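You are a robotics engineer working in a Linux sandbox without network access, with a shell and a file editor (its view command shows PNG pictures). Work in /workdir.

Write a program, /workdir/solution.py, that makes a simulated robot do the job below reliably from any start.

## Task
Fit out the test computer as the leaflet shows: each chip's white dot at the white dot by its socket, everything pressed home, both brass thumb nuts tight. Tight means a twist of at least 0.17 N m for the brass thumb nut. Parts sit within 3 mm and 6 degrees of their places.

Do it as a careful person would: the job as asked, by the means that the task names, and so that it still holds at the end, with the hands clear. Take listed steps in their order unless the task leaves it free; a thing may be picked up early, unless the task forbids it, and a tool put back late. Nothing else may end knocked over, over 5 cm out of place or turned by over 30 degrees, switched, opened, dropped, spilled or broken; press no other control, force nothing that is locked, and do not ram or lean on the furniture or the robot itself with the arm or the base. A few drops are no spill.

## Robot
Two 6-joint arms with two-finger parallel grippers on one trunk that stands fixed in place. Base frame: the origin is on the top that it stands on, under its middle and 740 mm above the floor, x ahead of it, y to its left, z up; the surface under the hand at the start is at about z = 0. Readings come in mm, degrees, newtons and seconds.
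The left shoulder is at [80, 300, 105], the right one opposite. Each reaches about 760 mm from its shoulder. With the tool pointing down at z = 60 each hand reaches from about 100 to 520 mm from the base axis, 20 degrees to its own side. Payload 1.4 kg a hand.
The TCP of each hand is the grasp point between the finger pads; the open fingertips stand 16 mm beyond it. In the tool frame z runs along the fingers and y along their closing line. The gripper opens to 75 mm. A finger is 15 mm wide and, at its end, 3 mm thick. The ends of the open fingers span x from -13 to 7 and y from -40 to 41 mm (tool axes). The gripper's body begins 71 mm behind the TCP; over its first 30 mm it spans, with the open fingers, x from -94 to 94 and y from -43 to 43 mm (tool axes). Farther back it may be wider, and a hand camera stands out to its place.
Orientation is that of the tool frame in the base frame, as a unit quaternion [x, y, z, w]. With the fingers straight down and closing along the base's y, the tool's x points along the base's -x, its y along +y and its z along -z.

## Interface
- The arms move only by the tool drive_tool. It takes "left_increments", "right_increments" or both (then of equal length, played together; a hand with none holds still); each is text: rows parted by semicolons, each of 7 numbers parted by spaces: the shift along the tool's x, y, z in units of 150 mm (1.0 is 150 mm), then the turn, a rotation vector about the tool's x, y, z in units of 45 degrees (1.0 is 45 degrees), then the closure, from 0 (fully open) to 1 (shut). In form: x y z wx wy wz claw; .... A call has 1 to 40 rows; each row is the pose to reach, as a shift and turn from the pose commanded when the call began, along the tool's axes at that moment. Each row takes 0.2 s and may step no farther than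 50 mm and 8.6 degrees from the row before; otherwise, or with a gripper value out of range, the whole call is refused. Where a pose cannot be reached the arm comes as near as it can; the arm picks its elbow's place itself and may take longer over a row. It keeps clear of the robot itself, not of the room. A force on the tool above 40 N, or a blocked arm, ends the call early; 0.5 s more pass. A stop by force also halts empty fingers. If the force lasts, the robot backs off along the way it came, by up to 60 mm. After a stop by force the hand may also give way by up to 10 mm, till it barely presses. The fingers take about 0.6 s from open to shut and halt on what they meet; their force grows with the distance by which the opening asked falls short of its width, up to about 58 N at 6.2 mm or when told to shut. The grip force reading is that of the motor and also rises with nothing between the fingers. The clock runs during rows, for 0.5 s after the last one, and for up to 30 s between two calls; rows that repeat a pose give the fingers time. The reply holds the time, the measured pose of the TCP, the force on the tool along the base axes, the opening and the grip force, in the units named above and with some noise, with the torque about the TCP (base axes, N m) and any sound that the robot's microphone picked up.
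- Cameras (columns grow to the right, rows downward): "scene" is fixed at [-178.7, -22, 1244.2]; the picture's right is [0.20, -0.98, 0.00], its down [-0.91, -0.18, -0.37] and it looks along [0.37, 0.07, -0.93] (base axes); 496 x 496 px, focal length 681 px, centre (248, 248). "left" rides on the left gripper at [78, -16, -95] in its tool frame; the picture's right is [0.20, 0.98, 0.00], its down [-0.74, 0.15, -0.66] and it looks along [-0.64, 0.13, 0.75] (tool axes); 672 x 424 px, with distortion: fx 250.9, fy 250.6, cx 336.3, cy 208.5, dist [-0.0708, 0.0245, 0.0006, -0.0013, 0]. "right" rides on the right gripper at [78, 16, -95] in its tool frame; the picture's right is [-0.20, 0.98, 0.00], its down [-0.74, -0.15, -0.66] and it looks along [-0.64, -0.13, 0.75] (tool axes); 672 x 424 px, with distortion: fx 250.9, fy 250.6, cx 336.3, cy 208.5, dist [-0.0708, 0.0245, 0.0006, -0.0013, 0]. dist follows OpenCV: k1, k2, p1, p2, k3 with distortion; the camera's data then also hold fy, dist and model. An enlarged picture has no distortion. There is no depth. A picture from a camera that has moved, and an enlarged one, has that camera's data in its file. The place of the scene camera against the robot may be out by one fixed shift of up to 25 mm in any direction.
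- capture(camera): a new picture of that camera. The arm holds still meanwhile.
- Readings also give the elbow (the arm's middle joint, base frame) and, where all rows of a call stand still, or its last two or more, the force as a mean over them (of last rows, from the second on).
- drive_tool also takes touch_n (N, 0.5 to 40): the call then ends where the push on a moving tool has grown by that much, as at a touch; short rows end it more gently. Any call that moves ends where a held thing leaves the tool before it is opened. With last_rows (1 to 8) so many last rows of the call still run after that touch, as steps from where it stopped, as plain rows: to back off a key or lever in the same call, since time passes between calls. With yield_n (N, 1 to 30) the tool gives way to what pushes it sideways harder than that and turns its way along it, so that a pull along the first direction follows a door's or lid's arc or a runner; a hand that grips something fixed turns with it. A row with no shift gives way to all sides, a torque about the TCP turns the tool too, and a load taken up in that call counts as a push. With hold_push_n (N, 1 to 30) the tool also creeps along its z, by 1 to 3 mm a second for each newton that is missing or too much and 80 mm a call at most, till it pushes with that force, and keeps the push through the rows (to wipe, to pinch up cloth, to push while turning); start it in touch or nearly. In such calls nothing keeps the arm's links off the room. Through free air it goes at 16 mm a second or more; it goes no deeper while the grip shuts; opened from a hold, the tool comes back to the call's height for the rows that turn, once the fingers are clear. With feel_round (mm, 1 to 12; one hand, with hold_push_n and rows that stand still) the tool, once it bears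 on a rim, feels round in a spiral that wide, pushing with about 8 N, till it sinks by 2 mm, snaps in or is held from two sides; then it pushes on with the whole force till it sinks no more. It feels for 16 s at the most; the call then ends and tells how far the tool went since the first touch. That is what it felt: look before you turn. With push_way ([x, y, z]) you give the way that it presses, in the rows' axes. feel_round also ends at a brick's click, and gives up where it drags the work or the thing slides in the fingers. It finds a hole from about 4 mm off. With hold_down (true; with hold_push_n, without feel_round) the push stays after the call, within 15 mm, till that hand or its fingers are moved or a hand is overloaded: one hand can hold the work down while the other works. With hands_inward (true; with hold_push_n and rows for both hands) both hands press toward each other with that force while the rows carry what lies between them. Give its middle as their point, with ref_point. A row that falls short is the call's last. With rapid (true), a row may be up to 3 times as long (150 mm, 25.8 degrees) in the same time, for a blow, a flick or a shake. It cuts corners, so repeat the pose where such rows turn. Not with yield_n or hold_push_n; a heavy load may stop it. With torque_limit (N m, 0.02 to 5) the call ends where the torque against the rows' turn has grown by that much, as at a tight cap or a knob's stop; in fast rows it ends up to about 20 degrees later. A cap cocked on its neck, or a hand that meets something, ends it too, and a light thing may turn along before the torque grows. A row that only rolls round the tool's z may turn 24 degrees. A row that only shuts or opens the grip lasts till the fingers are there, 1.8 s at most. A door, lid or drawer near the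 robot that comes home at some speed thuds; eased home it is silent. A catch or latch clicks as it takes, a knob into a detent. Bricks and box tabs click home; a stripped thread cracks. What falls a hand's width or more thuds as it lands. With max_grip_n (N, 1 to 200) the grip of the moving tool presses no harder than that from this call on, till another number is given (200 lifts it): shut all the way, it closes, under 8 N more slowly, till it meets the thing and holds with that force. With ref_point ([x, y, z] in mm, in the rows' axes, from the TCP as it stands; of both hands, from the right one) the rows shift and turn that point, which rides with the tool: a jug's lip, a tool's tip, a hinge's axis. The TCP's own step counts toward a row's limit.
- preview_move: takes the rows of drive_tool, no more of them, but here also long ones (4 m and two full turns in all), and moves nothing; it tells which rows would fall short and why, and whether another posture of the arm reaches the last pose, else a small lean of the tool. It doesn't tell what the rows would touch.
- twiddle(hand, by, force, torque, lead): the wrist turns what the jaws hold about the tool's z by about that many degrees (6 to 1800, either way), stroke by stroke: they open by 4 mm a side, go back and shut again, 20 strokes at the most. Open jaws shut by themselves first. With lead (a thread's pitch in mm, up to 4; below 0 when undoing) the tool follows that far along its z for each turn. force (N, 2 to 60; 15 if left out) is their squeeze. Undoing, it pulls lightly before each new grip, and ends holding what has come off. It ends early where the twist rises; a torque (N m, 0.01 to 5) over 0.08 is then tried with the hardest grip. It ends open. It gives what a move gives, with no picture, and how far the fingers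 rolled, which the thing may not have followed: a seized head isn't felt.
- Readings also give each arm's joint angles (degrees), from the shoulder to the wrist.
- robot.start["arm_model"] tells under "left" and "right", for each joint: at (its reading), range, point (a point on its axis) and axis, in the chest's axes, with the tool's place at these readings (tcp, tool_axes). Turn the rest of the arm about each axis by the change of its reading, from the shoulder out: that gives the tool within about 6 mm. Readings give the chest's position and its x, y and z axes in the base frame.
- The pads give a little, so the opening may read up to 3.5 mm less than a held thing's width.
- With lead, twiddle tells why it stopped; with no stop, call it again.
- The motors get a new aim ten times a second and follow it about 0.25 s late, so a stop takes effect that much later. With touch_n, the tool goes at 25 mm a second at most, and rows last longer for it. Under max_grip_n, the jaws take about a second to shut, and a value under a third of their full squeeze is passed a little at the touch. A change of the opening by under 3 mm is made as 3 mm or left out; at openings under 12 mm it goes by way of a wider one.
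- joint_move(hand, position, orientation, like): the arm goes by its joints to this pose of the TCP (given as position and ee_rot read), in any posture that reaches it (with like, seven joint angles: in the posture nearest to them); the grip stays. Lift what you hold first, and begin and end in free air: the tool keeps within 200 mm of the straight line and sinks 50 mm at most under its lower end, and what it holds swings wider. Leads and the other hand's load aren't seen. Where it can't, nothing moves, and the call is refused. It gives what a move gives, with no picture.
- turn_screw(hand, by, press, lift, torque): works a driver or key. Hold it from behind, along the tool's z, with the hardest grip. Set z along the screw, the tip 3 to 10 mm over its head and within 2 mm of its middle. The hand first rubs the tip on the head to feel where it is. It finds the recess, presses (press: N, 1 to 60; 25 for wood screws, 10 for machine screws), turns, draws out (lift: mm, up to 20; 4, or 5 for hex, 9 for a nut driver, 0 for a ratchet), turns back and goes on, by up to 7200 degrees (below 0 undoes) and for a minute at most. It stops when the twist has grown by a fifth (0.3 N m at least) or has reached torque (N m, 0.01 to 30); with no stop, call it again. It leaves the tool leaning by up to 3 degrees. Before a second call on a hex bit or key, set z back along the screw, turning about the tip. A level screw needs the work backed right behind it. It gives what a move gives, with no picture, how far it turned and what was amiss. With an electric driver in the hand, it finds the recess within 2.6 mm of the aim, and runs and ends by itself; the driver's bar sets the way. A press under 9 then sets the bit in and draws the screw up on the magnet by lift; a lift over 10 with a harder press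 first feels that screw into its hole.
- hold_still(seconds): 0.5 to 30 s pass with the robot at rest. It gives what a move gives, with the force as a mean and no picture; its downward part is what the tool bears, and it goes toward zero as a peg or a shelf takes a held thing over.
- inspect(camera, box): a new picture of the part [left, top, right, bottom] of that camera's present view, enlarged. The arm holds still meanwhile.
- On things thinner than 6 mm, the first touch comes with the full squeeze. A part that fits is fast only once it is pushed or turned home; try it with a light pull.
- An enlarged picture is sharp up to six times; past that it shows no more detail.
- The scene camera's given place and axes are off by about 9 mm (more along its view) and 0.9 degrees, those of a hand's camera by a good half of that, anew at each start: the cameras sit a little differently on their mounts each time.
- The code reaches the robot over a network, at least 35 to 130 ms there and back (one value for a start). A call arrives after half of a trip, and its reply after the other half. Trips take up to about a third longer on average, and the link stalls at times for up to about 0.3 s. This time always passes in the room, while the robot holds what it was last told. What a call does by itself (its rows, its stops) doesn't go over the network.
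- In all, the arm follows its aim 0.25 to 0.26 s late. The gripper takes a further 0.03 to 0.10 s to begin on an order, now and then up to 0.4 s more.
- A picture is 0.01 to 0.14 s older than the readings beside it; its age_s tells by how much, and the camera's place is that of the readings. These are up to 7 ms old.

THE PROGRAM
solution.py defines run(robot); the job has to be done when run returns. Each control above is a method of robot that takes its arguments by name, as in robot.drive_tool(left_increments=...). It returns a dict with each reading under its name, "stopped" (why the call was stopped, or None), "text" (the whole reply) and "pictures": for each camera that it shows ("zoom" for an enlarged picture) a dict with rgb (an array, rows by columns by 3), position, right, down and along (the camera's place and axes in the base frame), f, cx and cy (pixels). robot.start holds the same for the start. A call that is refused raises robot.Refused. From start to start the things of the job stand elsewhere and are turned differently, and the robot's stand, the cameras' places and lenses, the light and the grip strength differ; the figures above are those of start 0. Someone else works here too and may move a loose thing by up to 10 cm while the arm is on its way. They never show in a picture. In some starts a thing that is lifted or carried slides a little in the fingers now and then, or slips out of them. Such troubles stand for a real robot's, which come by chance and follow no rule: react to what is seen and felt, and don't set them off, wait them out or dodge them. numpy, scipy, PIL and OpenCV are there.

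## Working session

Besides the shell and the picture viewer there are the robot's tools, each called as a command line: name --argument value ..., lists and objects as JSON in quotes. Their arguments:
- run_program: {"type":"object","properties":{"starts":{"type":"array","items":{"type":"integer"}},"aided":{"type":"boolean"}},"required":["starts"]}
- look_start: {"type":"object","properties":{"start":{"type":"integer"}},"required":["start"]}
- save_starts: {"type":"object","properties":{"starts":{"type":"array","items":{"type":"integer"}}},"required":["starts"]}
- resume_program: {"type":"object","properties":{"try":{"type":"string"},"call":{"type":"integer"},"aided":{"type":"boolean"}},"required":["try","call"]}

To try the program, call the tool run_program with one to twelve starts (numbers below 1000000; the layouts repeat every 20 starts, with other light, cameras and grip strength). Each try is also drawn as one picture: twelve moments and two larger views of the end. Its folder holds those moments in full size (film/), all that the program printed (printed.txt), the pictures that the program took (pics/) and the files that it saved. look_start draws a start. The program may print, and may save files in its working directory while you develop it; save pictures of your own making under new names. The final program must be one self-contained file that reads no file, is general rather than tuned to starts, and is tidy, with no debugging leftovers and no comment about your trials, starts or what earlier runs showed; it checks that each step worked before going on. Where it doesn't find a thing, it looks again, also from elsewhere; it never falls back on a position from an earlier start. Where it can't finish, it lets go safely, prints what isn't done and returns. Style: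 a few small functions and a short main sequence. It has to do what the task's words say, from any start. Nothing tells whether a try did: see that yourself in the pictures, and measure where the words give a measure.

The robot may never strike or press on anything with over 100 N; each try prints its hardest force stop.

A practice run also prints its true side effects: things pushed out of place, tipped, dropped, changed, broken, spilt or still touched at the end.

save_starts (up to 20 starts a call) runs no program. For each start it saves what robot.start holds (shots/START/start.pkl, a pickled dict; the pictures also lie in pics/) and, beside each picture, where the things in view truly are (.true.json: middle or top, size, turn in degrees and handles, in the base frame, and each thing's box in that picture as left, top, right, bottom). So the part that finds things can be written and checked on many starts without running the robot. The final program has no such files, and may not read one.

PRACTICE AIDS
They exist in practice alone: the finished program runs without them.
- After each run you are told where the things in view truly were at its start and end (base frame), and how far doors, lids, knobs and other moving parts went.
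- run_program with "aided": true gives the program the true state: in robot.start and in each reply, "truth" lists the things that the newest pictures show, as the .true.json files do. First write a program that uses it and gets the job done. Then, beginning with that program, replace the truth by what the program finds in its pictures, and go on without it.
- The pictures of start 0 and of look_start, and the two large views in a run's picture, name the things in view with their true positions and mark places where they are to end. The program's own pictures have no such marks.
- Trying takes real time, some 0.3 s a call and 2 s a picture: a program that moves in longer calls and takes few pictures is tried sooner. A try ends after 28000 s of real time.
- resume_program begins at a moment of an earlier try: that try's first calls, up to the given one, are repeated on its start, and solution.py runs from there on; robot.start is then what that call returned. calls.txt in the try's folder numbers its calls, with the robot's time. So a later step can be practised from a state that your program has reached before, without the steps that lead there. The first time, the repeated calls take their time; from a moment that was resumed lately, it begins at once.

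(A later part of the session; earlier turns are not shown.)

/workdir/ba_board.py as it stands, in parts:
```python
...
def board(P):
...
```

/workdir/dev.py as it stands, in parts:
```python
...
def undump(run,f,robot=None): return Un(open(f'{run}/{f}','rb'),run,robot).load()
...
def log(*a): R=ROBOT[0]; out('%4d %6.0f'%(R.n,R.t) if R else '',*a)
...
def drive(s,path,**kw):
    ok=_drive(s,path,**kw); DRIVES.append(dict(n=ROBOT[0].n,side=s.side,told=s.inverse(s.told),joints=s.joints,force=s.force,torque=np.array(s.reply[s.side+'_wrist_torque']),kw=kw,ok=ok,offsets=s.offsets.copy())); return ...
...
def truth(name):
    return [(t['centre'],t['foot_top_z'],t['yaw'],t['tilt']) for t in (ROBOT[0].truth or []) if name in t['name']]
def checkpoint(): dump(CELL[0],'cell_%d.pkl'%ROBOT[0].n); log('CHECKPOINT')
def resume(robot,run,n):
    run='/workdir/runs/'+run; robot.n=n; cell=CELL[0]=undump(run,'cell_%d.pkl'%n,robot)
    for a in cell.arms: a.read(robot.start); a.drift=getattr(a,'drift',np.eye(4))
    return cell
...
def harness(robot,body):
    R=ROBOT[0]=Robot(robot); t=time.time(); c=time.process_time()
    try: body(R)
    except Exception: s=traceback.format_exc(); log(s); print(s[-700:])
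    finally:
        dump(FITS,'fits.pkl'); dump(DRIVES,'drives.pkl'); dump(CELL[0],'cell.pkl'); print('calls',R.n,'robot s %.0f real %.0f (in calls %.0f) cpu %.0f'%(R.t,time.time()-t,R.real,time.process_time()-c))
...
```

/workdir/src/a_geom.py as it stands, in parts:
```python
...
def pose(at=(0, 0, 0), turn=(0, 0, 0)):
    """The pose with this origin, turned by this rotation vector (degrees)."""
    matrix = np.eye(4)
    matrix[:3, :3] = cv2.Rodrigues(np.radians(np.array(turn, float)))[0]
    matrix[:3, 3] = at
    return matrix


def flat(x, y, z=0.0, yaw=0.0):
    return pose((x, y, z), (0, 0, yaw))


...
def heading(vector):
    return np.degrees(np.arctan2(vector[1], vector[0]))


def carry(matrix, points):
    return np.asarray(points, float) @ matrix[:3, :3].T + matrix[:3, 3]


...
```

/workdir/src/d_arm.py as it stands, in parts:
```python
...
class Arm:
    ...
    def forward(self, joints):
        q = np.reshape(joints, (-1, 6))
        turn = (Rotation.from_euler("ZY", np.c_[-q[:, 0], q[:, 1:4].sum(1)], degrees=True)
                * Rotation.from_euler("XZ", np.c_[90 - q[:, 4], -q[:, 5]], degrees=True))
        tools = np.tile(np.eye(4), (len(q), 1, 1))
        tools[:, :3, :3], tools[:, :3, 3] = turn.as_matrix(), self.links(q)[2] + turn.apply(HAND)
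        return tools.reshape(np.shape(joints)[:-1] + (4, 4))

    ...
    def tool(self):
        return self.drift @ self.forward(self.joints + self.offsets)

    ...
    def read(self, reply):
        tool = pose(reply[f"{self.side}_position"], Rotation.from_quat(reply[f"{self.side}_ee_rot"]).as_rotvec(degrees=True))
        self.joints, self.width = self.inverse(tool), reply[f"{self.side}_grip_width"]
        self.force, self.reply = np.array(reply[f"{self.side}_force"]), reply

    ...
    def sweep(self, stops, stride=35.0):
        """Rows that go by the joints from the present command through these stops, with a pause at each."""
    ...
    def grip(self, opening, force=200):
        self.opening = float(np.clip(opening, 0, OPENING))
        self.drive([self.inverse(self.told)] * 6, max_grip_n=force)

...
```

resume_program --try "runs/027_start6" --call 196 --aided true

```text
start 6: the program ran to its end; ended at 657 s after 85 calls; force stops 0; side effects: pc bar is still touched; pc nut is still touched; picture: runs/028_start6/film.png
truly, at the start (base frame, mm): card clamp bar middle [451.0, 63.0, 4.0], turned 2.0 degrees; processor chip middle [203.0, 226.0, 16.0], turned -93.0 degrees; video chip middle [295.0, 262.0, 16.0], turned 87.0 degrees; test rom chip middle [207.0, 300.0, 16.0], turned 87.0 degrees; test rom chip middle [251.0, 290.0, 16.0], turned -93.0 degrees; clock chip middle [248.0, 222.0, 18.0], turned -93.0 degrees; heat sink middle [459.0, 330.0, 6.0], turned 49.0 degrees; blade fuse middle [147.0, 27.0, 3.0], turned 143.0 degrees; blade fuse middle [151.0, 112.0, 3.0], turned 65.0 degrees; memory module middle [146.0, -208.0, 20.0], turned -89.0 degrees; memory module middle [174.0, -208.0, 20.0], turned -89.0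 degrees; memory module middle [202.0, -208.0, 20.0], turned -89.0 degrees; memory module middle [230.0, -208.0, 20.0], turned -89.0 degrees; blue plug-in card middle [300.0, -207.0, 41.0], turned -89.0 degrees; yellow plug-in card middle [334.0, -207.0, 41.0], turned -89.0 degrees; red plug-in card middle [266.0, -207.0, 41.0], turned -89.0 degrees
truly, at the end (base frame, mm): card clamp bar middle [362.0, 86.0, 90.0], turned 90.0 degrees; processor chip middle [204.0, 227.0, 16.0], turned -94.0 degrees; test rom chip middle [208.0, 300.0, 16.0], turned 86.0 degrees; test rom chip middle [253.0, 291.0, 16.0], turned -94.0 degrees; clock chip middle [249.0, 223.0, 18.0], turned -94.0 degrees; heat sink middle [277.0, 46.0, 29.0], turned -90.0 degrees; blade fuse middle [147.0, 27.0, 3.0], turned 143.0 degrees; blade fuse middle [151.0, 112.0, 3.0], turned 65.0 degrees; memory module middle [146.0, -208.0, 20.0], turned -89.0 degrees; memory module middle [174.0, -208.0, 20.0], turned -89.0 degrees; memory module middle [202.0, -208.0, 20.0], turned -89.0 degrees; memory module middle [230.0, -208.0, 20.0], turned -89.0 degrees; blue plug-in card middle [300.0, -207.0, 41.0], turned -89.0 degrees; yellow plug-in card middle [334.0, -207.0, 41.0], turned -89.0 degrees; red plug-in card middle [266.0, -207.0, 41.0], turned -89.0 degrees; brass thumb nut middle [456.0, -52.0, 7.0], turned -144.0 degrees
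calls 281 robot s 657 real 109 (in calls 108) cpu 1
```

```bash
cd /workdir; cut -c1-220 runs/028_start6/log.txt
```

```text
 197    396 arc 0 -95 [ 0.41 -1.71  6.97 -0.93 -0.26  0.38] [ 1.8 -1.4  5.1] [-0.04, 0.22, 0.04] 21.1 [([312.0, 85.0, 107.0], [100.0, 113.0], -160.0, 0)]
 199    405 arc -95 95 [-0.19 -1.38  5.28  0.13  0.18 -0.82] [ 1.1 -1.7  0.7] [0.01, 0.02, -0.05] 32.1 [([312.0, 85.0, 107.0], [100.0, 113.0], -160.0, 0)]
 201    407 grip 21.4
 202    411 arc 95 0 [-0.94 -2.11  5.13 -0.97 -0.31  0.48] [-0.4  0.7  1.7] [-0.05, 0.04, 0.05] 21.6 [([312.0, 85.0, 106.0], [100.0, 113.0], 106.0, 0)]
 203    415 arc 0 -95 [-0.3  -2.07  5.12 -0.55  0.02  0.39] [ 0.3 -0.7  1.6] [-0.1, -0.01, -0.02] 21.4 [([312.0, 85.0, 106.0], [100.0, 113.0], 11.0, 0)]
 205    423 arc -95 95 [-0.48 -1.08  3.98  0.13  0.18 -0.92] [ 1.1 -1.4  1.3] [-0.03, 0.04, -0.01] 31.5 [([312.0, 85.0, 106.0], [100.0, 113.0], 11.0, 0)]
 207    426 grip 21.1
 208    430 arc 95 0 [-0.57 -2.37  3.95 -1.16 -0.48  0.47] [0.  1.1 1. ] [-0.03, 0.08, 0.05] 21.1 [([312.0, 85.0, 106.0], [99.0, 112.0], -84.0, 0)]
 209    433 arc 0 -95 [-0.35 -2.34  3.97 -1.02 -0.04  0.53] [ 0.7 -1.2  3. ] [-0.04, 0.09, 0.08] 21.1 [([312.0, 85.0, 106.0], [99.0, 112.0], -179.0, 0)]
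 211    442 arc -95 95 [-0.58 -0.84  2.28  0.23  0.24 -0.3 ] [ 0.5 -0.1  0. ] [0.03, 0.0, -0.03] 32.1 [([312.0, 85.0, 106.0], [99.0, 112.0], -179.0, 0)]
 213    444 grip 21.4
 214    448 arc 95 0 [-0.28 -2.32  2.43 -1.01 -0.41  0.73] [-1.6  0.2  0.4] [0.01, -0.04, 0.06] 21.3 [([312.0, 85.0, 105.0], [99.0, 112.0], 92.0, 0)]
 215    452 arc 0 -95 [-0.45 -2.64  2.47 -1.02 -0.04  0.38] [ 0.5 -1.7  2. ] [-0.08, 0.05, 0.02] 21.2 [([312.0, 85.0, 105.0], [99.0, 112.0], -1.0, 0)]
 217    460 arc -95 95 [-0.49 -0.92  1.12 -0.03 -0.02 -0.56] [ 0.2 -1.6  1.4] [0.01, 0.02, -0.04] 32.2 [([312.0, 85.0, 105.0], [99.0, 112.0], -1.0, 0)]
 219    463 grip 21.6
 220    467 arc 95 0 [-0.54 -1.99  1.03 -0.93 -0.2   0.74] [-2.   0.7  0.8] [-0.05, -0.06, 0.07] 21.4 [([312.0, 85.0, 105.0], [98.0, 111.0], -93.0, 0)]
 221    471 arc 0 -95 [-0.25 -2.2   1.26 -0.91  0.    0.54] [ 2.4 -3.5  5.7] [0.01, 0.14, 0.09] 21.4 [([312.0, 85.0, 105.0], [98.0, 111.0], 175.0, 0)]
 223    479 arc -95 95 [ 0.07 -1.3  -0.4   0.02  0.13 -0.56] [ 2.3 -1.   1.3] [0.01, 0.03, -0.01] 32.5 [([312.0, 85.0, 105.0], [98.0, 111.0], 175.0, 0)]
 225    482 grip 21.6
 226    486 arc 95 0 [-0.46 -2.17 -0.38 -0.9  -0.46  0.37] [-0.3  0.3  1.2] [-0.02, 0.0, 0.06] 21.6 [([312.0, 85.0, 104.0], [98.0, 111.0], 81.0, 0)]
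 227    490 arc 0 -95 [-0.26 -2.65 -0.65 -0.8   0.04  0.28] [-0.9  0.1  2.2] [0.03, 0.07, 0.03] 21.6 [([312.0, 85.0, 104.0], [98.0, 111.0], -13.0, 0)]
 229    498 arc -95 95 [-0.07 -1.24 -0.63  0.23  0.24 -0.66] [ 1.6 -0.2  1.2] [0.01, 0.01, -0.02] 31.6 [([312.0, 85.0, 104.0], [98.0, 111.0], -13.0, 0)]
 231    500 grip 21.6
 232    504 arc 95 0 [-0.61 -2.46 -0.09 -0.86 -0.35  0.23] [ 1.6 -1.1  3.4] [-0.02, 0.1, 0.01] 21.6 [([312.0, 85.0, 104.0], [97.0, 110.0], -107.0, 0)]
 233    508 arc 0 -95 [-0.3  -2.22 -0.26 -0.72 -0.17  0.39] [-2.4  2.   1.4] [-0.04, -0.06, 0.04] 21.6 [([312.0, 85.0, 104.0], [97.0, 110.0], 158.0, 0)]
 235    516 arc -95 95 [-0.42 -1.96 -0.34  0.18  0.34 -0.92] [ 2.4 -1.3  1.7] [0.0, 0.03, -0.01] 31.6 [([312.0, 85.0, 104.0], [97.0, 110.0], 157.0, 0)]
 237    519 grip 21.2
 238    522 arc 95 0 [-0.64 -2.18  0.02 -0.93 -0.2   0.48] [-2.4  1.8 -0.4] [0.02, -0.11, 0.08] 21.2 [([312.0, 85.0, 103.0], [97.0, 110.0], 65.0, 0)]
 239    526 arc 0 -95 [-0.11 -1.98 -0.14 -0.87 -0.11  0.39] [ 2.8 -2.9  5.4] [0.05, 0.08, 0.07] 21.2 [([312.0, 85.0, 103.0], [97.0, 110.0], -30.0, 0)]
 241    535 arc -95 95 [-0.92 -1.64 -0.69 -0.08  0.08 -0.72] [ 4.7 -2.6  2.2] [-0.02, 0.06, -0.08] 32.2 [([312.0, 85.0, 103.0], [97.0, 110.0], -30.0, 0)]
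 243    538 grip 21.4
 244    541 arc 95 0 [-0.15 -1.59 -0.21 -0.67 -0.18  0.59] [ 3.2 -3.3  3.4] [0.13, -0.02, 0.0] 21.4 [([312.0, 85.0, 103.0], [96.0, 109.0], -121.0, 0)]
 245    545 arc 0 -95 [-0.34 -2.38 -0.45 -0.89 -0.36  0.39] [ 2.  -1.7  2.9] [0.03, 0.15, 0.1] 21.2 [([312.0, 85.0, 103.0], [96.0, 109.0], 149.0, 0)]
 247    554 arc -95 95 [-0.66 -2.61 -0.61  0.03  0.14 -0.66] [ 1.1 -0.4 -0.6] [-0.01, 0.0, -0.04] 32.2 [([312.0, 85.0, 103.0], [96.0, 109.0], 149.0, 0)]
 249    556 grip 21.6
 250    560 arc 95 0 [-1.72 -2.06 -0.69 -0.85  0.01  0.63] [ 3.  -3.4  1.9] [0.15, 0.0, 0.04] 21.4 [([312.0, 85.0, 102.0], [96.0, 109.0], 58.0, 0)]
 251    564 arc 0 -95 [ 0.24 -1.95 -1.02 -0.27 -0.35  0.5 ] [ 1.3 -1.5  2.9] [-0.08, -0.01, 0.03] 21.3 [([312.0, 85.0, 102.0], [96.0, 109.0], -33.0, 0)]
 253    573 arc -95 95 [-0.83 -1.06 -1.22  0.18  0.08 -0.82] [ 1.4 -2.   0.3] [-0.01, 0.03, -0.06] 32.3 [([312.0, 85.0, 102.0], [96.0, 109.0], -33.0, 0)]
 255    575 grip 21.6
 256    579 arc 95 0 [-1.3  -1.82 -1.3  -0.74 -0.03  0.74] [-2.   0.8  1. ] [-0.01, -0.02, 0.07] 21.6 [([312.0, 85.0, 102.0], [95.0, 108.0], -125.0, 0)]
 257    583 arc 0 -95 [-0.06 -2.05 -1.05 -0.8   0.05  0.64] [ 0.4 -0.9  3.3] [-0.06, 0.03, 0.04] 21.4 [([312.0, 85.0, 102.0], [95.0, 108.0], 142.0, 0)]
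 259    591 arc -95 95 [-0.78 -1.12 -1.39 -0.03 -0.02 -0.67] [-2.3  0.6 -1.1] [0.0, 0.0, -0.02] 32.5 [([312.0, 85.0, 102.0], [95.0, 108.0], 142.0, 0)]
 261    594 grip 21.6
 262    597 arc 95 0 [-1.06 -1.73 -1.19 -0.78 -0.13  0.74] [-1.6  0.5 -0.2] [0.02, -0.1, 0.06] 21.6 [([312.0, 85.0, 101.0], [95.0, 108.0], 49.0, 0)]
 263    601 arc 0 -95 [-0.28 -2.21 -1.16 -0.7   0.09  0.54] [ 1.  -0.8  2.8] [-0.07, 0.0, 0.05] 21.6 [([312.0, 85.0, 101.0], [95.0, 108.0], -46.0, 0)]
 265    609 arc -95 95 [-1.42 -1.76 -0.93  0.18  0.34 -0.56] [-0.6  0.3 -0.4] [-0.03, 0.05, -0.01] 31.6 [([312.0, 85.0, 101.0], [95.0, 108.0], -46.0, 0)]
 267    612 grip 21.2
 268    616 arc 95 0 [-1.24 -1.71 -1.49 -0.67 -0.16  1.46] [-0.9  0.5  0.5] [0.01, -0.01, 0.13] 21.3 [([312.0, 85.0, 101.0], [94.0, 107.0], -78.0, 0)]
 269    620 arc 0 -95 [-0.16 -2.05 -1.78 -0.55  0.03  0.54] [ 1.9 -2.7  3.6] [-0.06, -0.01, 0.09] 21.4 [([312.0, 85.0, 101.0], [94.0, 107.0], -99.0, 0)]
 271    628 arc -95 95 [-0.67 -2.18 -0.82  0.13  0.19 -0.66] [ 1.1 -0.8  0.6] [-0.03, 0.02, 0.0] 32.5 [([312.0, 85.0, 101.0], [94.0, 107.0], -99.0, 0)]
 273    630 grip 21.6
 274    634 arc 95 0 [-1.   -2.08 -1.81 -0.6  -0.31  1.1 ] [-2.1  2.6 -0.8] [0.01, -0.06, 0.12] 21.6 [([312.0, 85.0, 101.0], [94.0, 107.0], -99.0, 0)]
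 275    638 arc 0 -95 [-0.7  -2.56 -1.73 -0.29  0.02  1.02] [ 2.4 -2.7  2.5] [0.04, 0.11, 0.15] 21.4 [([312.0, 85.0, 101.0], [94.0, 107.0], -112.0, 0)]
 277    646 arc -95 95 [-1.71 -1.46 -1.03  0.18  0.34 -0.56] [-2.7  0.4 -1.4] [-0.01, -0.04, -0.02] 32.5 [([312.0, 85.0, 101.0], [94.0, 107.0], -112.0, 0)]
 279    649 grip 21.2
 280    653 arc 95 0 [-0.71 -2.36 -2.07 -0.82 -0.23  1.46] [-1.7  0.   0.4] [0.14, -0.1, 0.11] 21.2 [([312.0, 85.0, 101.0], [94.0, 107.0], -112.0, 0)]
 281    657 arc 0 -95 [-0.77 -2.75 -1.59 -0.52  0.29  0.76] [ 0.6 -0.9  2.8] [-0.14, -0.07, 0.06] 21.3 [([312.0, 85.0, 101.0], [94.0, 107.0], -125.0, 0)]
 281    657 CHECKPOINT
```

```bash
cd /workdir; cat > solution.py <<'E'
import sys; sys.path.insert(0,'/workdir')
from dev import *
def body(robot):
    cell=resume(robot,'028_start6',281); arm=cell.arms[0]; part=arm.held
    seat=cell.board.pose@SEATS[17][1]; seat=flat(*seat[:3,3],heading(seat[:2,3]-(60,300))); grip=inv(part.in_hand); around=carry(seat, list(itertools.product((-45, 45), (-30, 30), (0,))))
    def arc(a,b,z,push=0):
        n=int(abs(b-a)/7.5)+1
        tools=np.array([seat@flat(0,0,z-push,y)@grip for y in [*np.linspace(a,b,n+1),b,b]]); q=arm.aim(tools)+arm.lag
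        arm.drive(arm.sweep([q[0]])+list(q[1:]))
        log('arc',a,b,gap(seat@flat(0,0,0,b),arm.tool@part.in_hand),'%.2f'%(q[-1]-arm.joints)[5],arm.force,arm.reply['left_wrist_torque'],arm.width,arm.reply['left_grasp_force'],truth('nut')[-1][1:3])
    for f in (25,40,200,200):
        arm.grip(32); arc(-95,95,0)
        arm.grip(0,f); log('grip',f,arm.width)
        for a in range(95,-95,-19): arc(a,a-19,0)
    checkpoint()
def run(robot): harness(robot,body)
E
```

```text
(no output)
```

resume_program --try "runs/028_start6" --call 281 --aided true

```text
start 6: the program ran to its end; ended at 780 s after 52 calls; force stops 0; side effects: pc nut is still touched; picture: runs/029_start6/film.png
truly, at the start (base frame, mm): card clamp bar middle [451.0, 63.0, 4.0], turned 2.0 degrees; processor chip middle [203.0, 226.0, 16.0], turned -93.0 degrees; video chip middle [295.0, 262.0, 16.0], turned 87.0 degrees; test rom chip middle [207.0, 300.0, 16.0], turned 87.0 degrees; test rom chip middle [251.0, 290.0, 16.0], turned -93.0 degrees; clock chip middle [248.0, 222.0, 18.0], turned -93.0 degrees; heat sink middle [459.0, 330.0, 6.0], turned 49.0 degrees; blade fuse middle [147.0, 27.0, 3.0], turned 143.0 degrees; blade fuse middle [151.0, 112.0, 3.0], turned 65.0 degrees; memory module middle [146.0, -208.0, 20.0], turned -89.0 degrees; memory module middle [174.0, -208.0, 20.0], turned -89.0 degrees; memory module middle [202.0, -208.0, 20.0], turned -89.0 degrees; memory module middle [230.0, -208.0, 20.0], turned -89.0 degrees; blue plug-in card middle [300.0, -207.0, 41.0], turned -89.0 degrees; yellow plug-in card middle [334.0, -207.0, 41.0], turned -89.0 degrees; red plug-in card middle [266.0, -207.0, 41.0], turned -89.0 degrees
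truly, at the end (base frame, mm): card clamp bar middle [359.0, 87.0, 91.0], turned 90.0 degrees; processor chip middle [204.0, 227.0, 16.0], turned -94.0 degrees; test rom chip middle [253.0, 291.0, 16.0], turned -94.0 degrees; heat sink middle [275.0, 47.0, 29.0], turned -90.0 degrees; blade fuse middle [147.0, 27.0, 3.0], turned 143.0 degrees; blade fuse middle [151.0, 112.0, 3.0], turned 65.0 degrees; memory module middle [146.0, -208.0, 20.0], turned -89.0 degrees; memory module middle [174.0, -208.0, 20.0], turned -89.0 degrees; memory module middle [202.0, -208.0, 20.0], turned -89.0 degrees; memory module middle [230.0, -208.0, 20.0], turned -89.0 degrees; blue plug-in card middle [300.0, -207.0, 41.0], turned -89.0 degrees; yellow plug-in card middle [334.0, -207.0, 41.0], turned -89.0 degrees; red plug-in card middle [266.0, -207.0, 41.0], turned -89.0 degrees; brass thumb nut middle [456.0, -52.0, 7.0], turned -144.0 degrees; brass thumb nut middle [310.0, 86.0, 101.0], turned -125.0 degrees; test computer board middle [314.0, 31.0, 51.0], turned -90.0 degrees
calls 333 robot s 780 real 52 (in calls 51) cpu 0
```

```bash
cd /workdir; cut -c1-220 runs/029_start6/log.txt
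```

```text
 283    665 arc -95 95 [-1.52 -1.56 -0.53  0.18  0.34 -0.92] 0.49 [ 0.7 -0.6  0.9] [-0.05, 0.03, -0.03] 32.3 0.0 ([94.0, 107.0], -125.0)
 284    668 grip 25 21.4
 285    670 arc 95 76 [-0.47 -0.91 -1.14 -0.11 -0.06  1.36] -1.50 [-2.5  1.9 -0.1] [-0.01, 0.07, 0.17] 21.0 22.0 ([94.0, 107.0], -125.0)
 286    672 arc 76 57 [ 0.97 -1.12 -0.51 -0.25 -0.32  1.06] -1.10 [-0.9  0.7 -1. ] [-0.05, 0.06, 0.09] 21.2 23.9 ([94.0, 107.0], -125.0)
 287    674 arc 57 38 [ 2.8  -1.75 -0.58 -0.43 -0.51  1.9 ] -1.73 [-1.1  1.  -1.1] [0.12, 0.01, 0.21] 21.2 23.9 ([94.0, 107.0], -125.0)
 288    676 arc 38 19 [ 5.88 -4.28 -0.22 -0.94 -1.52  1.49] -1.47 [-0.8  1.9  0. ] [-0.03, -0.02, 0.16] 20.6 24.6 ([94.0, 107.0], -125.0)
 289    678   REPLY drive_tool {} | stopped in row 7 (left hand): the held thing left the tool; the commanded pose is now the measured one | left joints allow a turn about the tool's z of: [120.0, -120.0]
 289    678 arc 19 0 [ 11.44 -12.04   0.    -2.63  -2.74   0.17] -0.41 [ 1.7 -1.   0.7] [0.02, -0.06, 0.04] 0.0 38.4 ([94.0, 107.0], -125.0)
 290    680 arc 0 -19 [ 11.11 -12.89  -0.24  -2.86  -2.35   0.08] -0.22 [ 3.7 -3.3  1.1] [-0.06, 0.04, 0.02] 0.0 38.8 ([94.0, 107.0], -125.0)
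 291    682 arc -19 -38 [ 10.18 -13.9   -0.18  -2.94  -1.86   0.29] -0.41 [ 3.  -4.1  0.8] [-0.03, 0.07, 0.06] 0.0 39.1 ([94.0, 107.0], -125.0)
 292    684 arc -38 -57 [  8.88 -14.87   0.04  -3.1   -1.58  -0.27] 0.03 [ 2.3 -3.4  1.2] [-0.06, 0.06, 0.05] 0.0 39.0 ([94.0, 107.0], -125.0)
 293    686 arc -57 -76 [  7.5  -14.97  -0.09  -3.1   -1.51  -0.35] -0.01 [-1.3 -0.6 -1.9] [-0.06, -0.03, 0.04] 0.0 39.0 ([94.0, 107.0], -125.0)
 294    688 arc -76 -95 [  6.24 -14.81   0.02  -2.95  -1.06  -0.28] -0.08 [ 1.9 -2.9  0.9] [-0.05, 0.06, -0.02] 0.0 38.6 ([94.0, 107.0], -125.0)
 296    696 arc -95 95 [-0.75 -1.07 -0.61  0.13  0.19 -0.56] 0.26 [1.9 0.  0.2] [-0.01, 0.01, -0.03] 32.0 0.0 ([94.0, 107.0], -125.0)
 297    699 grip 40 21.3
 298    701 arc 95 76 [ 0.25 -0.61 -1.03 -0.11 -0.05  1.86] -1.88 [-2.   0.5  0.8] [-0.02, -0.03, 0.27] 20.8 36.4 ([94.0, 107.0], -125.0)
 299    702 arc 76 57 [ 1.45 -0.79 -0.36 -0.46 -0.47  1.64] -1.51 [1.1 0.1 0. ] [0.17, 0.2, 0.12] 21.1 37.7 ([94.0, 107.0], -125.0)
 300    704 arc 57 38 [ 2.8  -1.39 -0.34 -0.54 -0.39  2.7 ] -2.33 [-0.7  1.  -0.6] [0.17, 0.09, 0.25] 21.0 37.2 ([94.0, 107.0], -125.0)
 301    707   REPLY drive_tool {} | stopped in row 7 (left hand): the held thing left the tool; the commanded pose is now the measured one | left joints allow a turn about the tool's z of: [140.0, -100.0]
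 301    707 arc 38 19 [16.66 -9.07 -0.55 -2.2  -3.73  0.75] -0.57 [-0.1  1.1 -1. ] [-0.02, 0.03, 0.03] 0.0 38.5 ([94.0, 107.0], -125.0)
 302    709 arc 19 0 [13.13 -9.62 -0.17 -1.99 -2.99  0.33] -0.41 [ 1.3  0.9 -1.5] [-0.07, -0.02, 0.05] 0.0 39.0 ([94.0, 107.0], -125.0)
 303    711 arc 0 -19 [ 12.26 -11.56   0.41  -2.49  -2.84  -0.18] -0.00 [ 4.  -2.2  0.5] [-0.06, 0.08, 0.05] 0.0 38.2 ([94.0, 107.0], -125.0)
 304    713 arc -19 -38 [ 11.31 -12.59   0.29  -2.63  -2.57  -0.12] -0.11 [ 1.4 -1.  -0.6] [-0.07, 0.01, 0.0] 0.0 38.8 ([94.0, 107.0], -125.0)
 305    715 arc -38 -57 [  9.77 -13.54   0.6   -2.74  -2.18  -0.43] 0.10 [ 3.5 -3.7  0.7] [-0.05, 0.04, 0.04] 0.0 38.7 ([94.0, 107.0], -125.0)
 306    717 arc -57 -76 [  8.03 -14.09   0.35  -2.63  -1.63  -0.59] 0.19 [ 3.1 -2.8  0.9] [-0.08, 0.01, 0.04] 0.0 39.1 ([94.0, 107.0], -125.0)
 307    719 arc -76 -95 [  6.42 -13.58   0.53  -2.87  -1.28  -0.79] 0.48 [ 3.2 -4.  -0.4] [-0.05, -0.04, 0.01] 0.0 38.3 ([94.0, 107.0], -125.0)
 309    728 arc -95 95 [-4.17  0.66  0.11  0.59  0.8  -0.55] 0.15 [ 1.5 -0.6  0.8] [-0.01, 0.04, 0.0] 32.0 0.1 ([94.0, 107.0], -125.0)
 310    730 grip 200 21.2
 311    732 arc 95 76 [-0.83 -0.12  0.24  0.18  0.17  2.23] -2.32 [-1.5  1.5  0.9] [-0.03, -0.05, 0.38] 20.7 50.4 ([94.0, 107.0], -125.0)
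 312    734 arc 76 57 [-0.17 -0.4   0.29 -0.15 -0.19  1.52] -1.53 [ 0.  -1.9 -0.9] [0.11, 0.12, 0.2] 21.0 50.3 ([94.0, 107.0], -125.0)
 313    736 arc 57 38 [ 1.84 -0.89  0.92 -0.2  -0.27  3.17] -2.88 [-1.   0.7 -1.4] [0.05, 0.01, 0.44] 20.8 49.9 ([94.0, 107.0], -125.0)
 314    738 arc 38 19 [ 5.06 -3.49  0.9  -0.91 -1.39  2.44] -2.27 [ 0.  -1.1 -0.5] [0.33, -0.05, 0.31] 20.4 50.2 ([94.0, 107.0], -125.0)
 315    739   REPLY drive_tool {} | stopped in row 5 (left hand): the held thing left the tool; the commanded pose is now the measured one | left joints allow a turn about the tool's z of: [120.0, -120.0]
 315    739 arc 19 0 [12.11 -8.67  1.55 -2.35 -2.94  3.73] -3.31 [ 2.5 -1.5  0.2] [0.07, 0.01, 0.04] 0.0 38.4 ([94.0, 107.0], -125.0)
 316    741 arc 0 -19 [ 11.72 -10.28   1.47  -2.8   -2.92   0.23] -0.21 [ 2.8 -2.6  1. ] [-0.04, 0.04, 0.03] 0.0 38.7 ([94.0, 107.0], -125.0)
 317    743 arc -19 -38 [ 10.66 -11.69   1.49  -2.62  -2.73  -0.03] -0.21 [ 3.2 -3.   2.1] [-0.02, 0.06, 0.04] 0.0 38.3 ([94.0, 107.0], -125.0)
 318    745 arc -38 -57 [  9.35 -12.38   1.62  -2.81  -2.09  -0.02] -0.15 [ 3.9 -3.6  1.6] [-0.08, 0.05, 0.05] 0.0 38.9 ([94.0, 107.0], -125.0)
 319    747 arc -57 -76 [  7.96 -12.45   1.62  -3.04  -1.62  -0.35] 0.26 [ 3.1 -3.1  1. ] [-0.02, 0.07, 0.08] 0.0 38.9 ([94.0, 107.0], -125.0)
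 320    749 arc -76 -95 [  6.36 -12.86   1.26  -3.08  -1.36  -0.28] 0.08 [ 2.8 -2.3 -0.1] [-0.07, 0.06, 0.03] 0.0 38.7 ([94.0, 107.0], -125.0)
 322    758 arc -95 95 [-0.22 -0.34 -0.07 -0.08 -0.18 -0.57] 0.41 [ 0.2 -1.1 -0.7] [0.01, 0.03, -0.02] 32.0 0.0 ([94.0, 107.0], -125.0)
 323    760 grip 200 21.2
 324    762 arc 95 76 [-0.46  0.66  0.06  0.11  0.02  2.34] -2.29 [-1.6  0.7  0.4] [0.05, 0.05, 0.33] 20.6 50.0 ([94.0, 107.0], -125.0)
 325    764 arc 76 57 [ 3.38  1.01 -0.18 -0.19 -0.78  1.87] -1.52 [-0.2  1.  -0.4] [0.23, 0.14, 0.19] 20.4 49.9 ([94.0, 107.0], -125.0)
 326    766   REPLY drive_tool {} | stopped in row 7 (left hand): the held thing left the tool; the commanded pose is now the measured one | left joints allow a turn about the tool's z of: [160.0, -80.0]
 326    766 arc 57 38 [15.47 -1.54  0.96 -1.11 -3.62  0.94] -0.32 [ 0.8 -0.3  0.4] [-0.05, -0.02, 0.01] 0.0 37.9 ([94.0, 107.0], -125.0)
 327    768 arc 38 19 [12.89 -2.64  1.52 -1.17 -3.25  0.66] -0.30 [ 1.1  1.1 -0.5] [-0.04, -0.04, 0.02] 0.0 38.4 ([94.0, 107.0], -125.0)
 328    770 arc 19 0 [12.37 -4.8   1.51 -1.63 -3.01  0.44] -0.16 [ 2.5 -0.2  0.3] [0.03, -0.02, 0.01] 0.0 38.5 ([94.0, 107.0], -125.0)
 329    772 arc 0 -19 [11.54 -6.61  1.64 -1.76 -2.74 -0.16] 0.24 [ 4.1 -1.6  2.2] [0.0, 0.06, 0.03] 0.0 38.8 ([94.0, 107.0], -125.0)
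 330    774 arc -19 -38 [10.55 -8.37  1.73 -2.01 -2.36 -0.18] 0.19 [ 3.3 -2.9  2.1] [-0.03, -0.02, 0.0] 0.0 38.4 ([94.0, 107.0], -125.0)
 331    776 arc -38 -57 [ 8.99 -9.11  1.84 -2.07 -1.91 -0.25] 0.20 [ 3.8 -2.3  1.6] [-0.02, 0.06, 0.04] 0.0 38.1 ([94.0, 107.0], -125.0)
 332    778 arc -57 -76 [ 8.06 -9.65  1.73 -2.22 -1.65 -0.23] 0.18 [ 3.2 -3.   1.4] [-0.03, 0.01, 0.03] 0.0 38.6 ([94.0, 107.0], -125.0)
 333    780 arc -76 -95 [  7.55 -10.1    1.46  -2.11  -1.34  -0.11] 0.05 [ 4.1 -2.5  0.9] [-0.02, 0.05, 0.04] 0.0 38.4 ([94.0, 107.0], -125.0)
 333    780 CHECKPOINT
```

```bash
cd /workdir; cat > solution.py <<'E'
import sys; sys.path.insert(0,'/workdir')
from dev import *
def body(robot):
    cell=resume(robot,'029_start6',333); arm=cell.arms[0]; part=arm.held
    seat=pose((-2,1,0))@cell.board.pose@SEATS[17][1]; seat=flat(*seat[:3,3],heading(seat[:2,3]-(60,300))); grip=inv(part.in_hand)
    def arc(a,b,z,push=0):
        n=int(abs(b-a)/7.5)+1
        tools=np.array([seat@flat(0,0,z-push,y)@grip for y in [*np.linspace(a,b,n+1),b,b]]); q=arm.aim(tools)+arm.lag
        arm.drive(arm.sweep([q[0]])+list(q[1:]))
        log('arc',b,gap(seat@flat(0,0,0,b),arm.tool@part.in_hand)[:3],'%.2f'%(q[-1]-arm.joints)[5],arm.reply['left_wrist_torque'][2],truth('nut')[-1][1:3],[t['yaw'] for t in robot.truth if 'board' in t['name']])
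    arm.grip(36); arc(-95,-40,0); arm.grip(0,200)
    A=[*range(-40,-30,1),*range(-30,0,5),*range(0,91,15),*range(90,-1,-15),*range(-3,-60,-3)]
    for a,b in zip(A,A[1:]): arc(a,b,0)
    log(robot.last['text'], list(robot.last)); log([t for t in robot.truth if 'nut' in t['name']])
def run(robot): harness(robot,body)
E
```

```text
(no output)
```

resume_program --try "runs/029_start6" --call 333 --aided true

```text
start 6: the program ran to its end; ended at 867 s after 51 calls; force stops 0; side effects: pc nut is still touched; picture: runs/030_start6/film.png
truly, at the start (base frame, mm): card clamp bar middle [451.0, 63.0, 4.0], turned 2.0 degrees; processor chip middle [203.0, 226.0, 16.0], turned -93.0 degrees; video chip middle [295.0, 262.0, 16.0], turned 87.0 degrees; test rom chip middle [207.0, 300.0, 16.0], turned 87.0 degrees; test rom chip middle [251.0, 290.0, 16.0], turned -93.0 degrees; clock chip middle [248.0, 222.0, 18.0], turned -93.0 degrees; heat sink middle [459.0, 330.0, 6.0], turned 49.0 degrees; blade fuse middle [147.0, 27.0, 3.0], turned 143.0 degrees; blade fuse middle [151.0, 112.0, 3.0], turned 65.0 degrees; memory module middle [146.0, -208.0, 20.0], turned -89.0 degrees; memory module middle [174.0, -208.0, 20.0], turned -89.0 degrees; memory module middle [202.0, -208.0, 20.0], turned -89.0 degrees; memory module middle [230.0, -208.0, 20.0], turned -89.0 degrees; blue plug-in card middle [300.0, -207.0, 41.0], turned -89.0 degrees; yellow plug-in card middle [334.0, -207.0, 41.0], turned -89.0 degrees; red plug-in card middle [266.0, -207.0, 41.0], turned -89.0 degrees
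truly, at the end (base frame, mm): card clamp bar middle [359.0, 87.0, 91.0], turned 90.0 degrees; processor chip middle [204.0, 227.0, 16.0], turned -94.0 degrees; heat sink middle [275.0, 47.0, 29.0], turned -90.0 degrees; blade fuse middle [147.0, 27.0, 3.0], turned 143.0 degrees; blade fuse middle [151.0, 112.0, 3.0], turned 65.0 degrees; memory module middle [146.0, -208.0, 20.0], turned -89.0 degrees; memory module middle [174.0, -208.0, 20.0], turned -89.0 degrees; memory module middle [202.0, -208.0, 20.0], turned -89.0 degrees; memory module middle [230.0, -208.0, 20.0], turned -89.0 degrees; blue plug-in card middle [300.0, -207.0, 41.0], turned -89.0 degrees; yellow plug-in card middle [334.0, -207.0, 41.0], turned -89.0 degrees; red plug-in card middle [266.0, -207.0, 41.0], turned -89.0 degrees; brass thumb nut middle [310.0, 86.0, 101.0], turned -124.0 degrees; test computer board middle [313.0, 31.0, 51.0], turned -89.0 degrees; chip holder middle [280.0, 255.0, 8.0], turned -94.0 degrees; leaflet middle [596.0, 76.0, 133.0], turned -89.0 degrees
calls 384 robot s 867 real 35 (in calls 35) cpu 0
```

```bash
cd /workdir; cut -c1-420 runs/030_start6/log.txt
```

```text
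 335    784 arc -40 [30.26 -7.07  4.72] 2.31 -0.04 ([94.0, 107.0], -125.0) [-89.0]
 337    788 arc -39 [11.7  -2.68  3.72] 1.19 -0.04 ([94.0, 107.0], -125.0) [-89.0]
 338    790 arc -38 [11.72 -2.45  3.62] 1.10 -0.04 ([94.0, 107.0], -125.0) [-89.0]
 339    791 arc -37 [11.72 -2.46  3.62] 1.48 -0.08 ([94.0, 107.0], -125.0) [-89.0]
 340    793 arc -36 [11.83 -2.36  3.73] 1.29 -0.02 ([94.0, 107.0], -125.0) [-89.0]
 341    794 arc -35 [11.88 -2.27  3.63] 1.19 -0.02 ([94.0, 107.0], -124.0) [-89.0]
 342    796 arc -34 [11.85 -2.25  3.63] 1.05 -0.03 ([94.0, 107.0], -124.0) [-89.0]
 343    798 arc -33 [11.95 -2.16  3.74] 1.15 -0.03 ([94.0, 107.0], -124.0) [-89.0]
 344    799 arc -32 [12.16 -1.96  3.54] 1.57 -0.02 ([94.0, 107.0], -124.0) [-89.0]
 345    801 arc -31 [12.17 -1.87  3.55] 1.15 -0.01 ([94.0, 107.0], -124.0) [-89.0]
 346    802 arc -30 [12.22 -1.67  3.56] 1.12 -0.06 ([94.0, 107.0], -124.0) [-89.0]
 347    804 arc -25 [12.22 -1.35  3.75] 1.49 -0.04 ([94.0, 107.0], -124.0) [-89.0]
 348    806 arc -20 [12.57 -0.93  3.69] 1.07 -0.07 ([94.0, 107.0], -124.0) [-89.0]
 349    807 arc -15 [13.08 -0.58  3.65] 1.14 0.01 ([94.0, 107.0], -124.0) [-89.0]
 350    809 arc -10 [13.15 -0.    3.35] 1.33 -0.03 ([94.0, 107.0], -124.0) [-89.0]
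 351    810 arc -5 [13.37  0.48  3.33] 1.13 -0.06 ([94.0, 107.0], -124.0) [-89.0]
 352    812 arc 0 [13.44  1.04  3.51] 1.40 -0.03 ([94.0, 107.0], -124.0) [-89.0]
 353    814 arc 15 [13.76  2.63  3.11] 1.09 -0.03 ([94.0, 107.0], -124.0) [-89.0]
 354    816 arc 30 [13.57  4.12  3.16] 1.17 -0.01 ([94.0, 107.0], -124.0) [-89.0]
 355    818 arc 45 [13.24  5.41  2.67] 0.99 -0.02 ([94.0, 107.0], -124.0) [-89.0]
 356    820 arc 60 [12.3   7.02  2.47] 0.69 -0.03 ([94.0, 107.0], -124.0) [-89.0]
 357    822 arc 75 [11.61  8.02  1.62] 0.68 -0.03 ([94.0, 107.0], -124.0) [-89.0]
 358    824 arc 90 [10.71  8.88  1.17] 0.37 -0.06 ([94.0, 107.0], -124.0) [-89.0]
 359    825 arc 90 [10.71  8.88  1.17] 0.37 -0.07 ([94.0, 107.0], -124.0) [-89.0]
 360    827 arc 75 [11.16  8.16  1.17] -0.30 0.06 ([94.0, 107.0], -124.0) [-89.0]
 361    829 arc 60 [12.02  6.95  1.08] -0.35 0.07 ([94.0, 107.0], -124.0) [-89.0]
 362    831 arc 45 [13.09  5.56  1.27] 0.17 0.05 ([94.0, 107.0], -124.0) [-89.0]
 363    833 arc 30 [14.01  3.95  1.62] 0.25 0.04 ([94.0, 107.0], -124.0) [-89.0]
 364    835 arc 15 [13.84  2.25  1.6 ] 0.06 0.02 ([94.0, 107.0], -124.0) [-89.0]
 365    837 arc 0 [13.81  0.71  1.78] 0.38 0.05 ([94.0, 107.0], -124.0) [-89.0]
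 366    839 arc -3 [13.85  0.23  1.82] 0.57 0.06 ([94.0, 107.0], -124.0) [-89.0]
 367    840 arc -6 [13.63  0.16  1.83] 0.30 0.08 ([94.0, 107.0], -124.0) [-89.0]
 368    842 arc -9 [13.49 -0.19  1.81] 0.34 -0.01 ([94.0, 107.0], -124.0) [-89.0]
 369    844 arc -12 [13.32 -0.71  1.84] -0.04 0.04 ([94.0, 107.0], -124.0) [-89.0]
 370    845 arc -15 [13.15 -1.06  1.89] 0.05 0.07 ([94.0, 107.0], -124.0) [-89.0]
 371    847 arc -18 [13.18 -1.31  1.64] 0.08 -0.01 ([94.0, 107.0], -124.0) [-89.0]
 372    848 arc -21 [13.01 -1.66  1.69] 0.32 0.01 ([94.0, 107.0], -124.0) [-89.0]
 373    850 arc -24 [13.04 -1.74  1.86] 0.38 0.02 ([94.0, 107.0], -124.0) [-89.0]
 374    851 arc -27 [12.94 -1.95  1.91] 0.31 0.04 ([94.0, 107.0], -124.0) [-89.0]
 375    853 arc -30 [12.64 -2.19  1.97] 0.27 0.05 ([94.0, 107.0], -124.0) [-89.0]
 376    855 arc -33 [12.54 -2.43  1.93] 0.00 0.03 ([94.0, 107.0], -124.0) [-89.0]
 377    856 arc -36 [12.32 -2.82  2.01] 0.10 0.0 ([94.0, 107.0], -124.0) [-89.0]
 378    858 arc -39 [12.17 -3.01  1.97] 0.04 0.02 ([94.0, 107.0], -124.0) [-89.0]
 379    859 arc -42 [12.13 -3.24  1.97] 0.30 0.03 ([94.0, 107.0], -124.0) [-89.0]
 380    861 arc -45 [12.07 -3.36  1.84] 0.15 0.06 ([94.0, 107.0], -124.0) [-89.0]
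 381    862 arc -48 [12.13 -3.54  1.74] -0.04 0.08 ([94.0, 107.0], -124.0) [-89.0]
 382    864 arc -51 [12.11 -3.68  1.82] 0.03 0.1 ([94.0, 107.0], -124.0) [-89.0]
 383    866 arc -54 [12.13 -4.02  1.74] 0.16 0.03 ([94.0, 107.0], -124.0) [-89.0]
 384    867 arc -57 [12.13 -4.23  1.66] 0.29 0.01 ([94.0, 107.0], -124.0) [-89.0]
 384    867 t: 867.2
left_position: [327.4, 85.7, 116.9]
left_ee_rot: [0.76, 0.65, 0.021, 0.01]
left_force: [3.7, -1.1, 0.8]
left_mean force: [4.24, -1.96, 1.02]
left_wrist_torque: [-0.06, -0.03, 0.01]
left_grip_width: 0.0
left_grasp_force: 33.9
left_joint angles: [45.7, 19.6, 0.0, 83.6, 75.5, 92.3, -53.3]
left_elbow: [136.0, 222.1, 353.9]
right_position: [328.5, -290.1, 318.5]
right_ee_rot: [-0.022, 0.917, 0.018, 0.398]
right_force: [-0.3, 0.4, -0.4]
right_mean force: [-0.06, 0.13, -0.38]
right_wrist_torque: [0.01, -0.04, -0.05]
right_grip_width: 35.9
right_grasp_force: 0.0
right_joint angles: [0.8, -20.0, 0.0, 83.8, 69.3, 87.7, -0.9]
right_elbow: [-10.1, -301.1, 353.0]
left joints allow a turn about the tool's z of: [60.0, -180.0]
chest position: [-0.1, -0.2, 104.8]
chest axes: [[1.0, 0.0, 0.0], [0.0, 1.0, 0.0], [0.0, 0.0, 1.0]] ['stopped', 'text', 't', 'left_position', 'left_ee_rot', 'left_force', 'left_mean force', 'left_wrist_torque', 'left_grip_width', 'left_grasp_force', 'left_joint angles', 'left_elbow', 'right_position', 'right_ee_rot', 'right_force', 'right_mean force', 'right_wrist_torque', 'right_grip_width', 'right_grasp_force', 'right_joint angles', 'right_elbow', "l
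 384    867 [{'name': 'brass thumb nut', 'centre': [456.0, -52.0, 7.0], 'size': [22.0, 22.0, 13.0], 'yaw': -144.0, 'tilt': 0, 'foot_top_z': [0.0, 13.0]}, {'name': 'brass thumb nut', 'centre': [310.0, 86.0, 101.0], 'size': [22.0, 22.0, 13.0], 'yaw': -124.0, 'tilt': 0, 'foot_top_z': [94.0, 107.0]}]
```

```bash
cd /workdir; python - <<'E'
s=open('solution.py').read()
s=s.replace("arm=cell.arms[0]; part","arm=cell.arms[0]; arm.told=arm.forward([d for d in undump('/workdir/runs/029_start6','drives.pkl') if d['n']==324][0]['told']); robot.n=324; part")
s=s.replace("pose((-2,1,0))@cell","cell")
s=s.replace("""    arm.grip(36); arc(-95,-40,0); arm.grip(0,200)
    A=[*range(-40,-30,1),*range(-30,0,5),*range(0,91,15),*range(90,-1,-15),*range(-3,-60,-3)]
""","""    arm.grip(32); arc(76,0,0); arm.grip(0,200)
    A=[*range(0,8,1),*range(8,20,3),*range(20,101,20),*range(90,29,-15),*range(27,-30,-3)]
""")
s=s.replace("    log(robot.last['text'], list(robot.last)); log([t for t in robot.truth if 'nut' in t['name']])\n","")
open('solution.py','w').write(s)
E
```

```text
(no output)
```

resume_program --try "runs/029_start6" --call 324 --aided true

```text
start 6: the program ran to its end; ended at 836 s after 43 calls; force stops 0; side effects: pc nut is still touched; picture: runs/031_start6/film.png
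truly, at the start (base frame, mm): card clamp bar middle [451.0, 63.0, 4.0], turned 2.0 degrees; processor chip middle [203.0, 226.0, 16.0], turned -93.0 degrees; video chip middle [295.0, 262.0, 16.0], turned 87.0 degrees; test rom chip middle [207.0, 300.0, 16.0], turned 87.0 degrees; test rom chip middle [251.0, 290.0, 16.0], turned -93.0 degrees; clock chip middle [248.0, 222.0, 18.0], turned -93.0 degrees; heat sink middle [459.0, 330.0, 6.0], turned 49.0 degrees; blade fuse middle [147.0, 27.0, 3.0], turned 143.0 degrees; blade fuse middle [151.0, 112.0, 3.0], turned 65.0 degrees; memory module middle [146.0, -208.0, 20.0], turned -89.0 degrees; memory module middle [174.0, -208.0, 20.0], turned -89.0 degrees; memory module middle [202.0, -208.0, 20.0], turned -89.0 degrees; memory module middle [230.0, -208.0, 20.0], turned -89.0 degrees; blue plug-in card middle [300.0, -207.0, 41.0], turned -89.0 degrees; yellow plug-in card middle [334.0, -207.0, 41.0], turned -89.0 degrees; red plug-in card middle [266.0, -207.0, 41.0], turned -89.0 degrees
truly, at the end (base frame, mm): card clamp bar middle [359.0, 88.0, 91.0], turned 90.0 degrees; processor chip middle [204.0, 227.0, 16.0], turned -94.0 degrees; heat sink middle [275.0, 47.0, 29.0], turned -89.0 degrees; blade fuse middle [147.0, 27.0, 3.0], turned 143.0 degrees; blade fuse middle [151.0, 112.0, 3.0], turned 65.0 degrees; memory module middle [146.0, -208.0, 20.0], turned -89.0 degrees; memory module middle [174.0, -208.0, 20.0], turned -89.0 degrees; memory module middle [202.0, -208.0, 20.0], turned -89.0 degrees; memory module middle [230.0, -208.0, 20.0], turned -89.0 degrees; blue plug-in card middle [300.0, -207.0, 41.0], turned -89.0 degrees; yellow plug-in card middle [334.0, -207.0, 41.0],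 turned -89.0 degrees; red plug-in card middle [266.0, -207.0, 41.0], turned -89.0 degrees; brass thumb nut middle [456.0, -52.0, 7.0], turned -144.0 degrees; brass thumb nut middle [310.0, 87.0, 101.0], turned -121.0 degrees; test computer board middle [314.0, 32.0, 51.0], turned -89.0 degrees; chip holder middle [280.0, 255.0, 8.0], turned -94.0 degrees
calls 367 robot s 836 real 36 (in calls 35) cpu 0
```

```bash
cd /workdir; cut -c1-220 runs/031_start6/log.txt
```

```text
 326    767 arc 0 [0.   1.42 1.36] -0.21 0.03 ([94.0, 107.0], -125.0) [-90.0]
 328    771 arc 1 [-1.68 -1.04  1.5 ] 0.57 -0.07 ([94.0, 107.0], -125.0) [-90.0]
 329    772 arc 2 [-1.16 -0.54  1.41] 1.34 -0.21 ([94.0, 107.0], -125.0) [-90.0]
 330    774 arc 3 [-1.06 -0.44  1.41] 2.11 -0.26 ([94.0, 107.0], -124.0) [-90.0]
 331    776 arc 4 [-1.2   0.02  1.3 ] 2.51 -0.32 ([94.0, 107.0], -124.0) [-90.0]
 332    777 arc 5 [-1.   -0.16  1.31] 2.26 -0.3 ([94.0, 107.0], -124.0) [-90.0]
 333    779 arc 6 [-1.09 -0.27  1.22] 2.57 -0.36 ([94.0, 107.0], -124.0) [-90.0]
 334    780 arc 7 [-1.07 -0.18  1.24] 2.51 -0.31 ([94.0, 107.0], -123.0) [-90.0]
 335    782 arc 8 [-0.95 -0.3   1.26] 2.56 -0.33 ([94.0, 107.0], -123.0) [-90.0]
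 336    783 arc 11 [-0.82 -0.3   1.21] 2.42 -0.3 ([94.0, 107.0], -123.0) [-90.0]
 337    785 arc 14 [-0.36 -0.5   1.18] 1.59 -0.21 ([94.0, 107.0], -123.0) [-90.0]
 338    787 arc 17 [-0.16 -0.66  1.15] 1.52 -0.16 ([94.0, 107.0], -123.0) [-90.0]
 339    788 arc 20 [ 0.06 -0.54  1.11] 1.07 -0.16 ([94.0, 107.0], -123.0) [-90.0]
 340    790 arc 40 [-1.31  0.08  0.86] 2.38 -0.32 ([94.0, 107.0], -122.0) [-90.0]
 341    792 arc 60 [-1.    0.14  0.63] 2.96 -0.38 ([94.0, 107.0], -122.0) [-90.0]
 342    794 arc 80 [-1.68 -0.01  0.43] 1.59 -0.13 ([94.0, 107.0], -122.0) [-90.0]
 343    796 arc 100 [-1.54 -0.25  0.36] 2.56 -0.3 ([94.0, 107.0], -121.0) [-90.0]
 344    798 arc 90 [-1.46  0.05  0.37] -1.31 0.15 ([94.0, 107.0], -121.0) [-90.0]
 345    800 arc 75 [-1.15  0.14  0.05] -2.84 0.46 ([94.0, 107.0], -121.0) [-90.0]
 346    802 arc 60 [0.73 0.47 0.5 ] -1.93 0.21 ([94.0, 107.0], -121.0) [-90.0]
 347    804 arc 45 [ 2.34 -0.03  0.8 ] -2.41 0.36 ([94.0, 107.0], -122.0) [-90.0]
 348    806 arc 30 [ 5.11 -1.87  0.75] -1.36 0.18 ([94.0, 107.0], -122.0) [-90.0]
 349    807 arc 27 [ 5.55 -2.19  0.87] -1.95 0.26 ([94.0, 107.0], -122.0) [-90.0]
 350    809   REPLY drive_tool {} | stopped in row 5 (left hand): the held thing left the tool; the commanded pose is now the measured one | left joints allow a turn about the tool's z of: [140.0, -100.0]
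 350    809 arc 24 [14.5  -5.9   1.33] -0.59 0.01 ([94.0, 107.0], -121.0) [-89.0]
 351    811 arc 21 [11.68 -5.04  1.48] -0.39 0.06 ([94.0, 107.0], -121.0) [-89.0]
 352    812 arc 18 [11.59 -5.47  1.53] -0.22 0.09 ([94.0, 107.0], -121.0) [-89.0]
 353    814 arc 15 [11.65 -5.56  1.47] -0.38 0.05 ([94.0, 107.0], -121.0) [-89.0]
 354    816 arc 12 [11.67 -6.    1.48] -0.18 0.01 ([94.0, 107.0], -121.0) [-89.0]
 355    817 arc 9 [11.55 -6.02  1.39] -0.40 0.08 ([94.0, 107.0], -121.0) [-89.0]
 356    819 arc 6 [11.42 -6.45  1.35] 0.02 0.04 ([94.0, 107.0], -121.0) [-89.0]
 357    820 arc 3 [11.38 -6.78  1.4 ] 0.15 0.02 ([94.0, 107.0], -121.0) [-89.0]
 358    822 arc 0 [11.37 -7.06  1.71] -0.17 0.0 ([94.0, 107.0], -121.0) [-89.0]
 359    824 arc -3 [11.31 -7.4   1.74] -0.15 0.05 ([94.0, 107.0], -121.0) [-89.0]
 360    825 arc -6 [11.22 -7.56  1.78] -0.24 0.03 ([94.0, 107.0], -121.0) [-89.0]
 361    827 arc -9 [11.16 -7.87  1.64] -0.08 0.04 ([94.0, 107.0], -121.0) [-89.0]
 362    828 arc -12 [11.09 -8.05  1.66] -0.23 0.02 ([94.0, 107.0], -121.0) [-89.0]
 363    830 arc -15 [10.9 -8.5  1.8] -0.14 0.06 ([94.0, 107.0], -121.0) [-89.0]
 364    832 arc -18 [10.72 -8.75  1.76] -0.40 0.06 ([94.0, 107.0], -121.0) [-89.0]
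 365    833 arc -21 [10.68 -8.92  1.81] -0.18 0.05 ([94.0, 107.0], -121.0) [-89.0]
 366    835 arc -24 [10.68 -9.01  1.79] -0.17 0.04 ([94.0, 107.0], -121.0) [-89.0]
 367    836 arc -27 [10.51 -9.26  1.74] -0.04 0.03 ([94.0, 107.0], -121.0) [-89.0]
```

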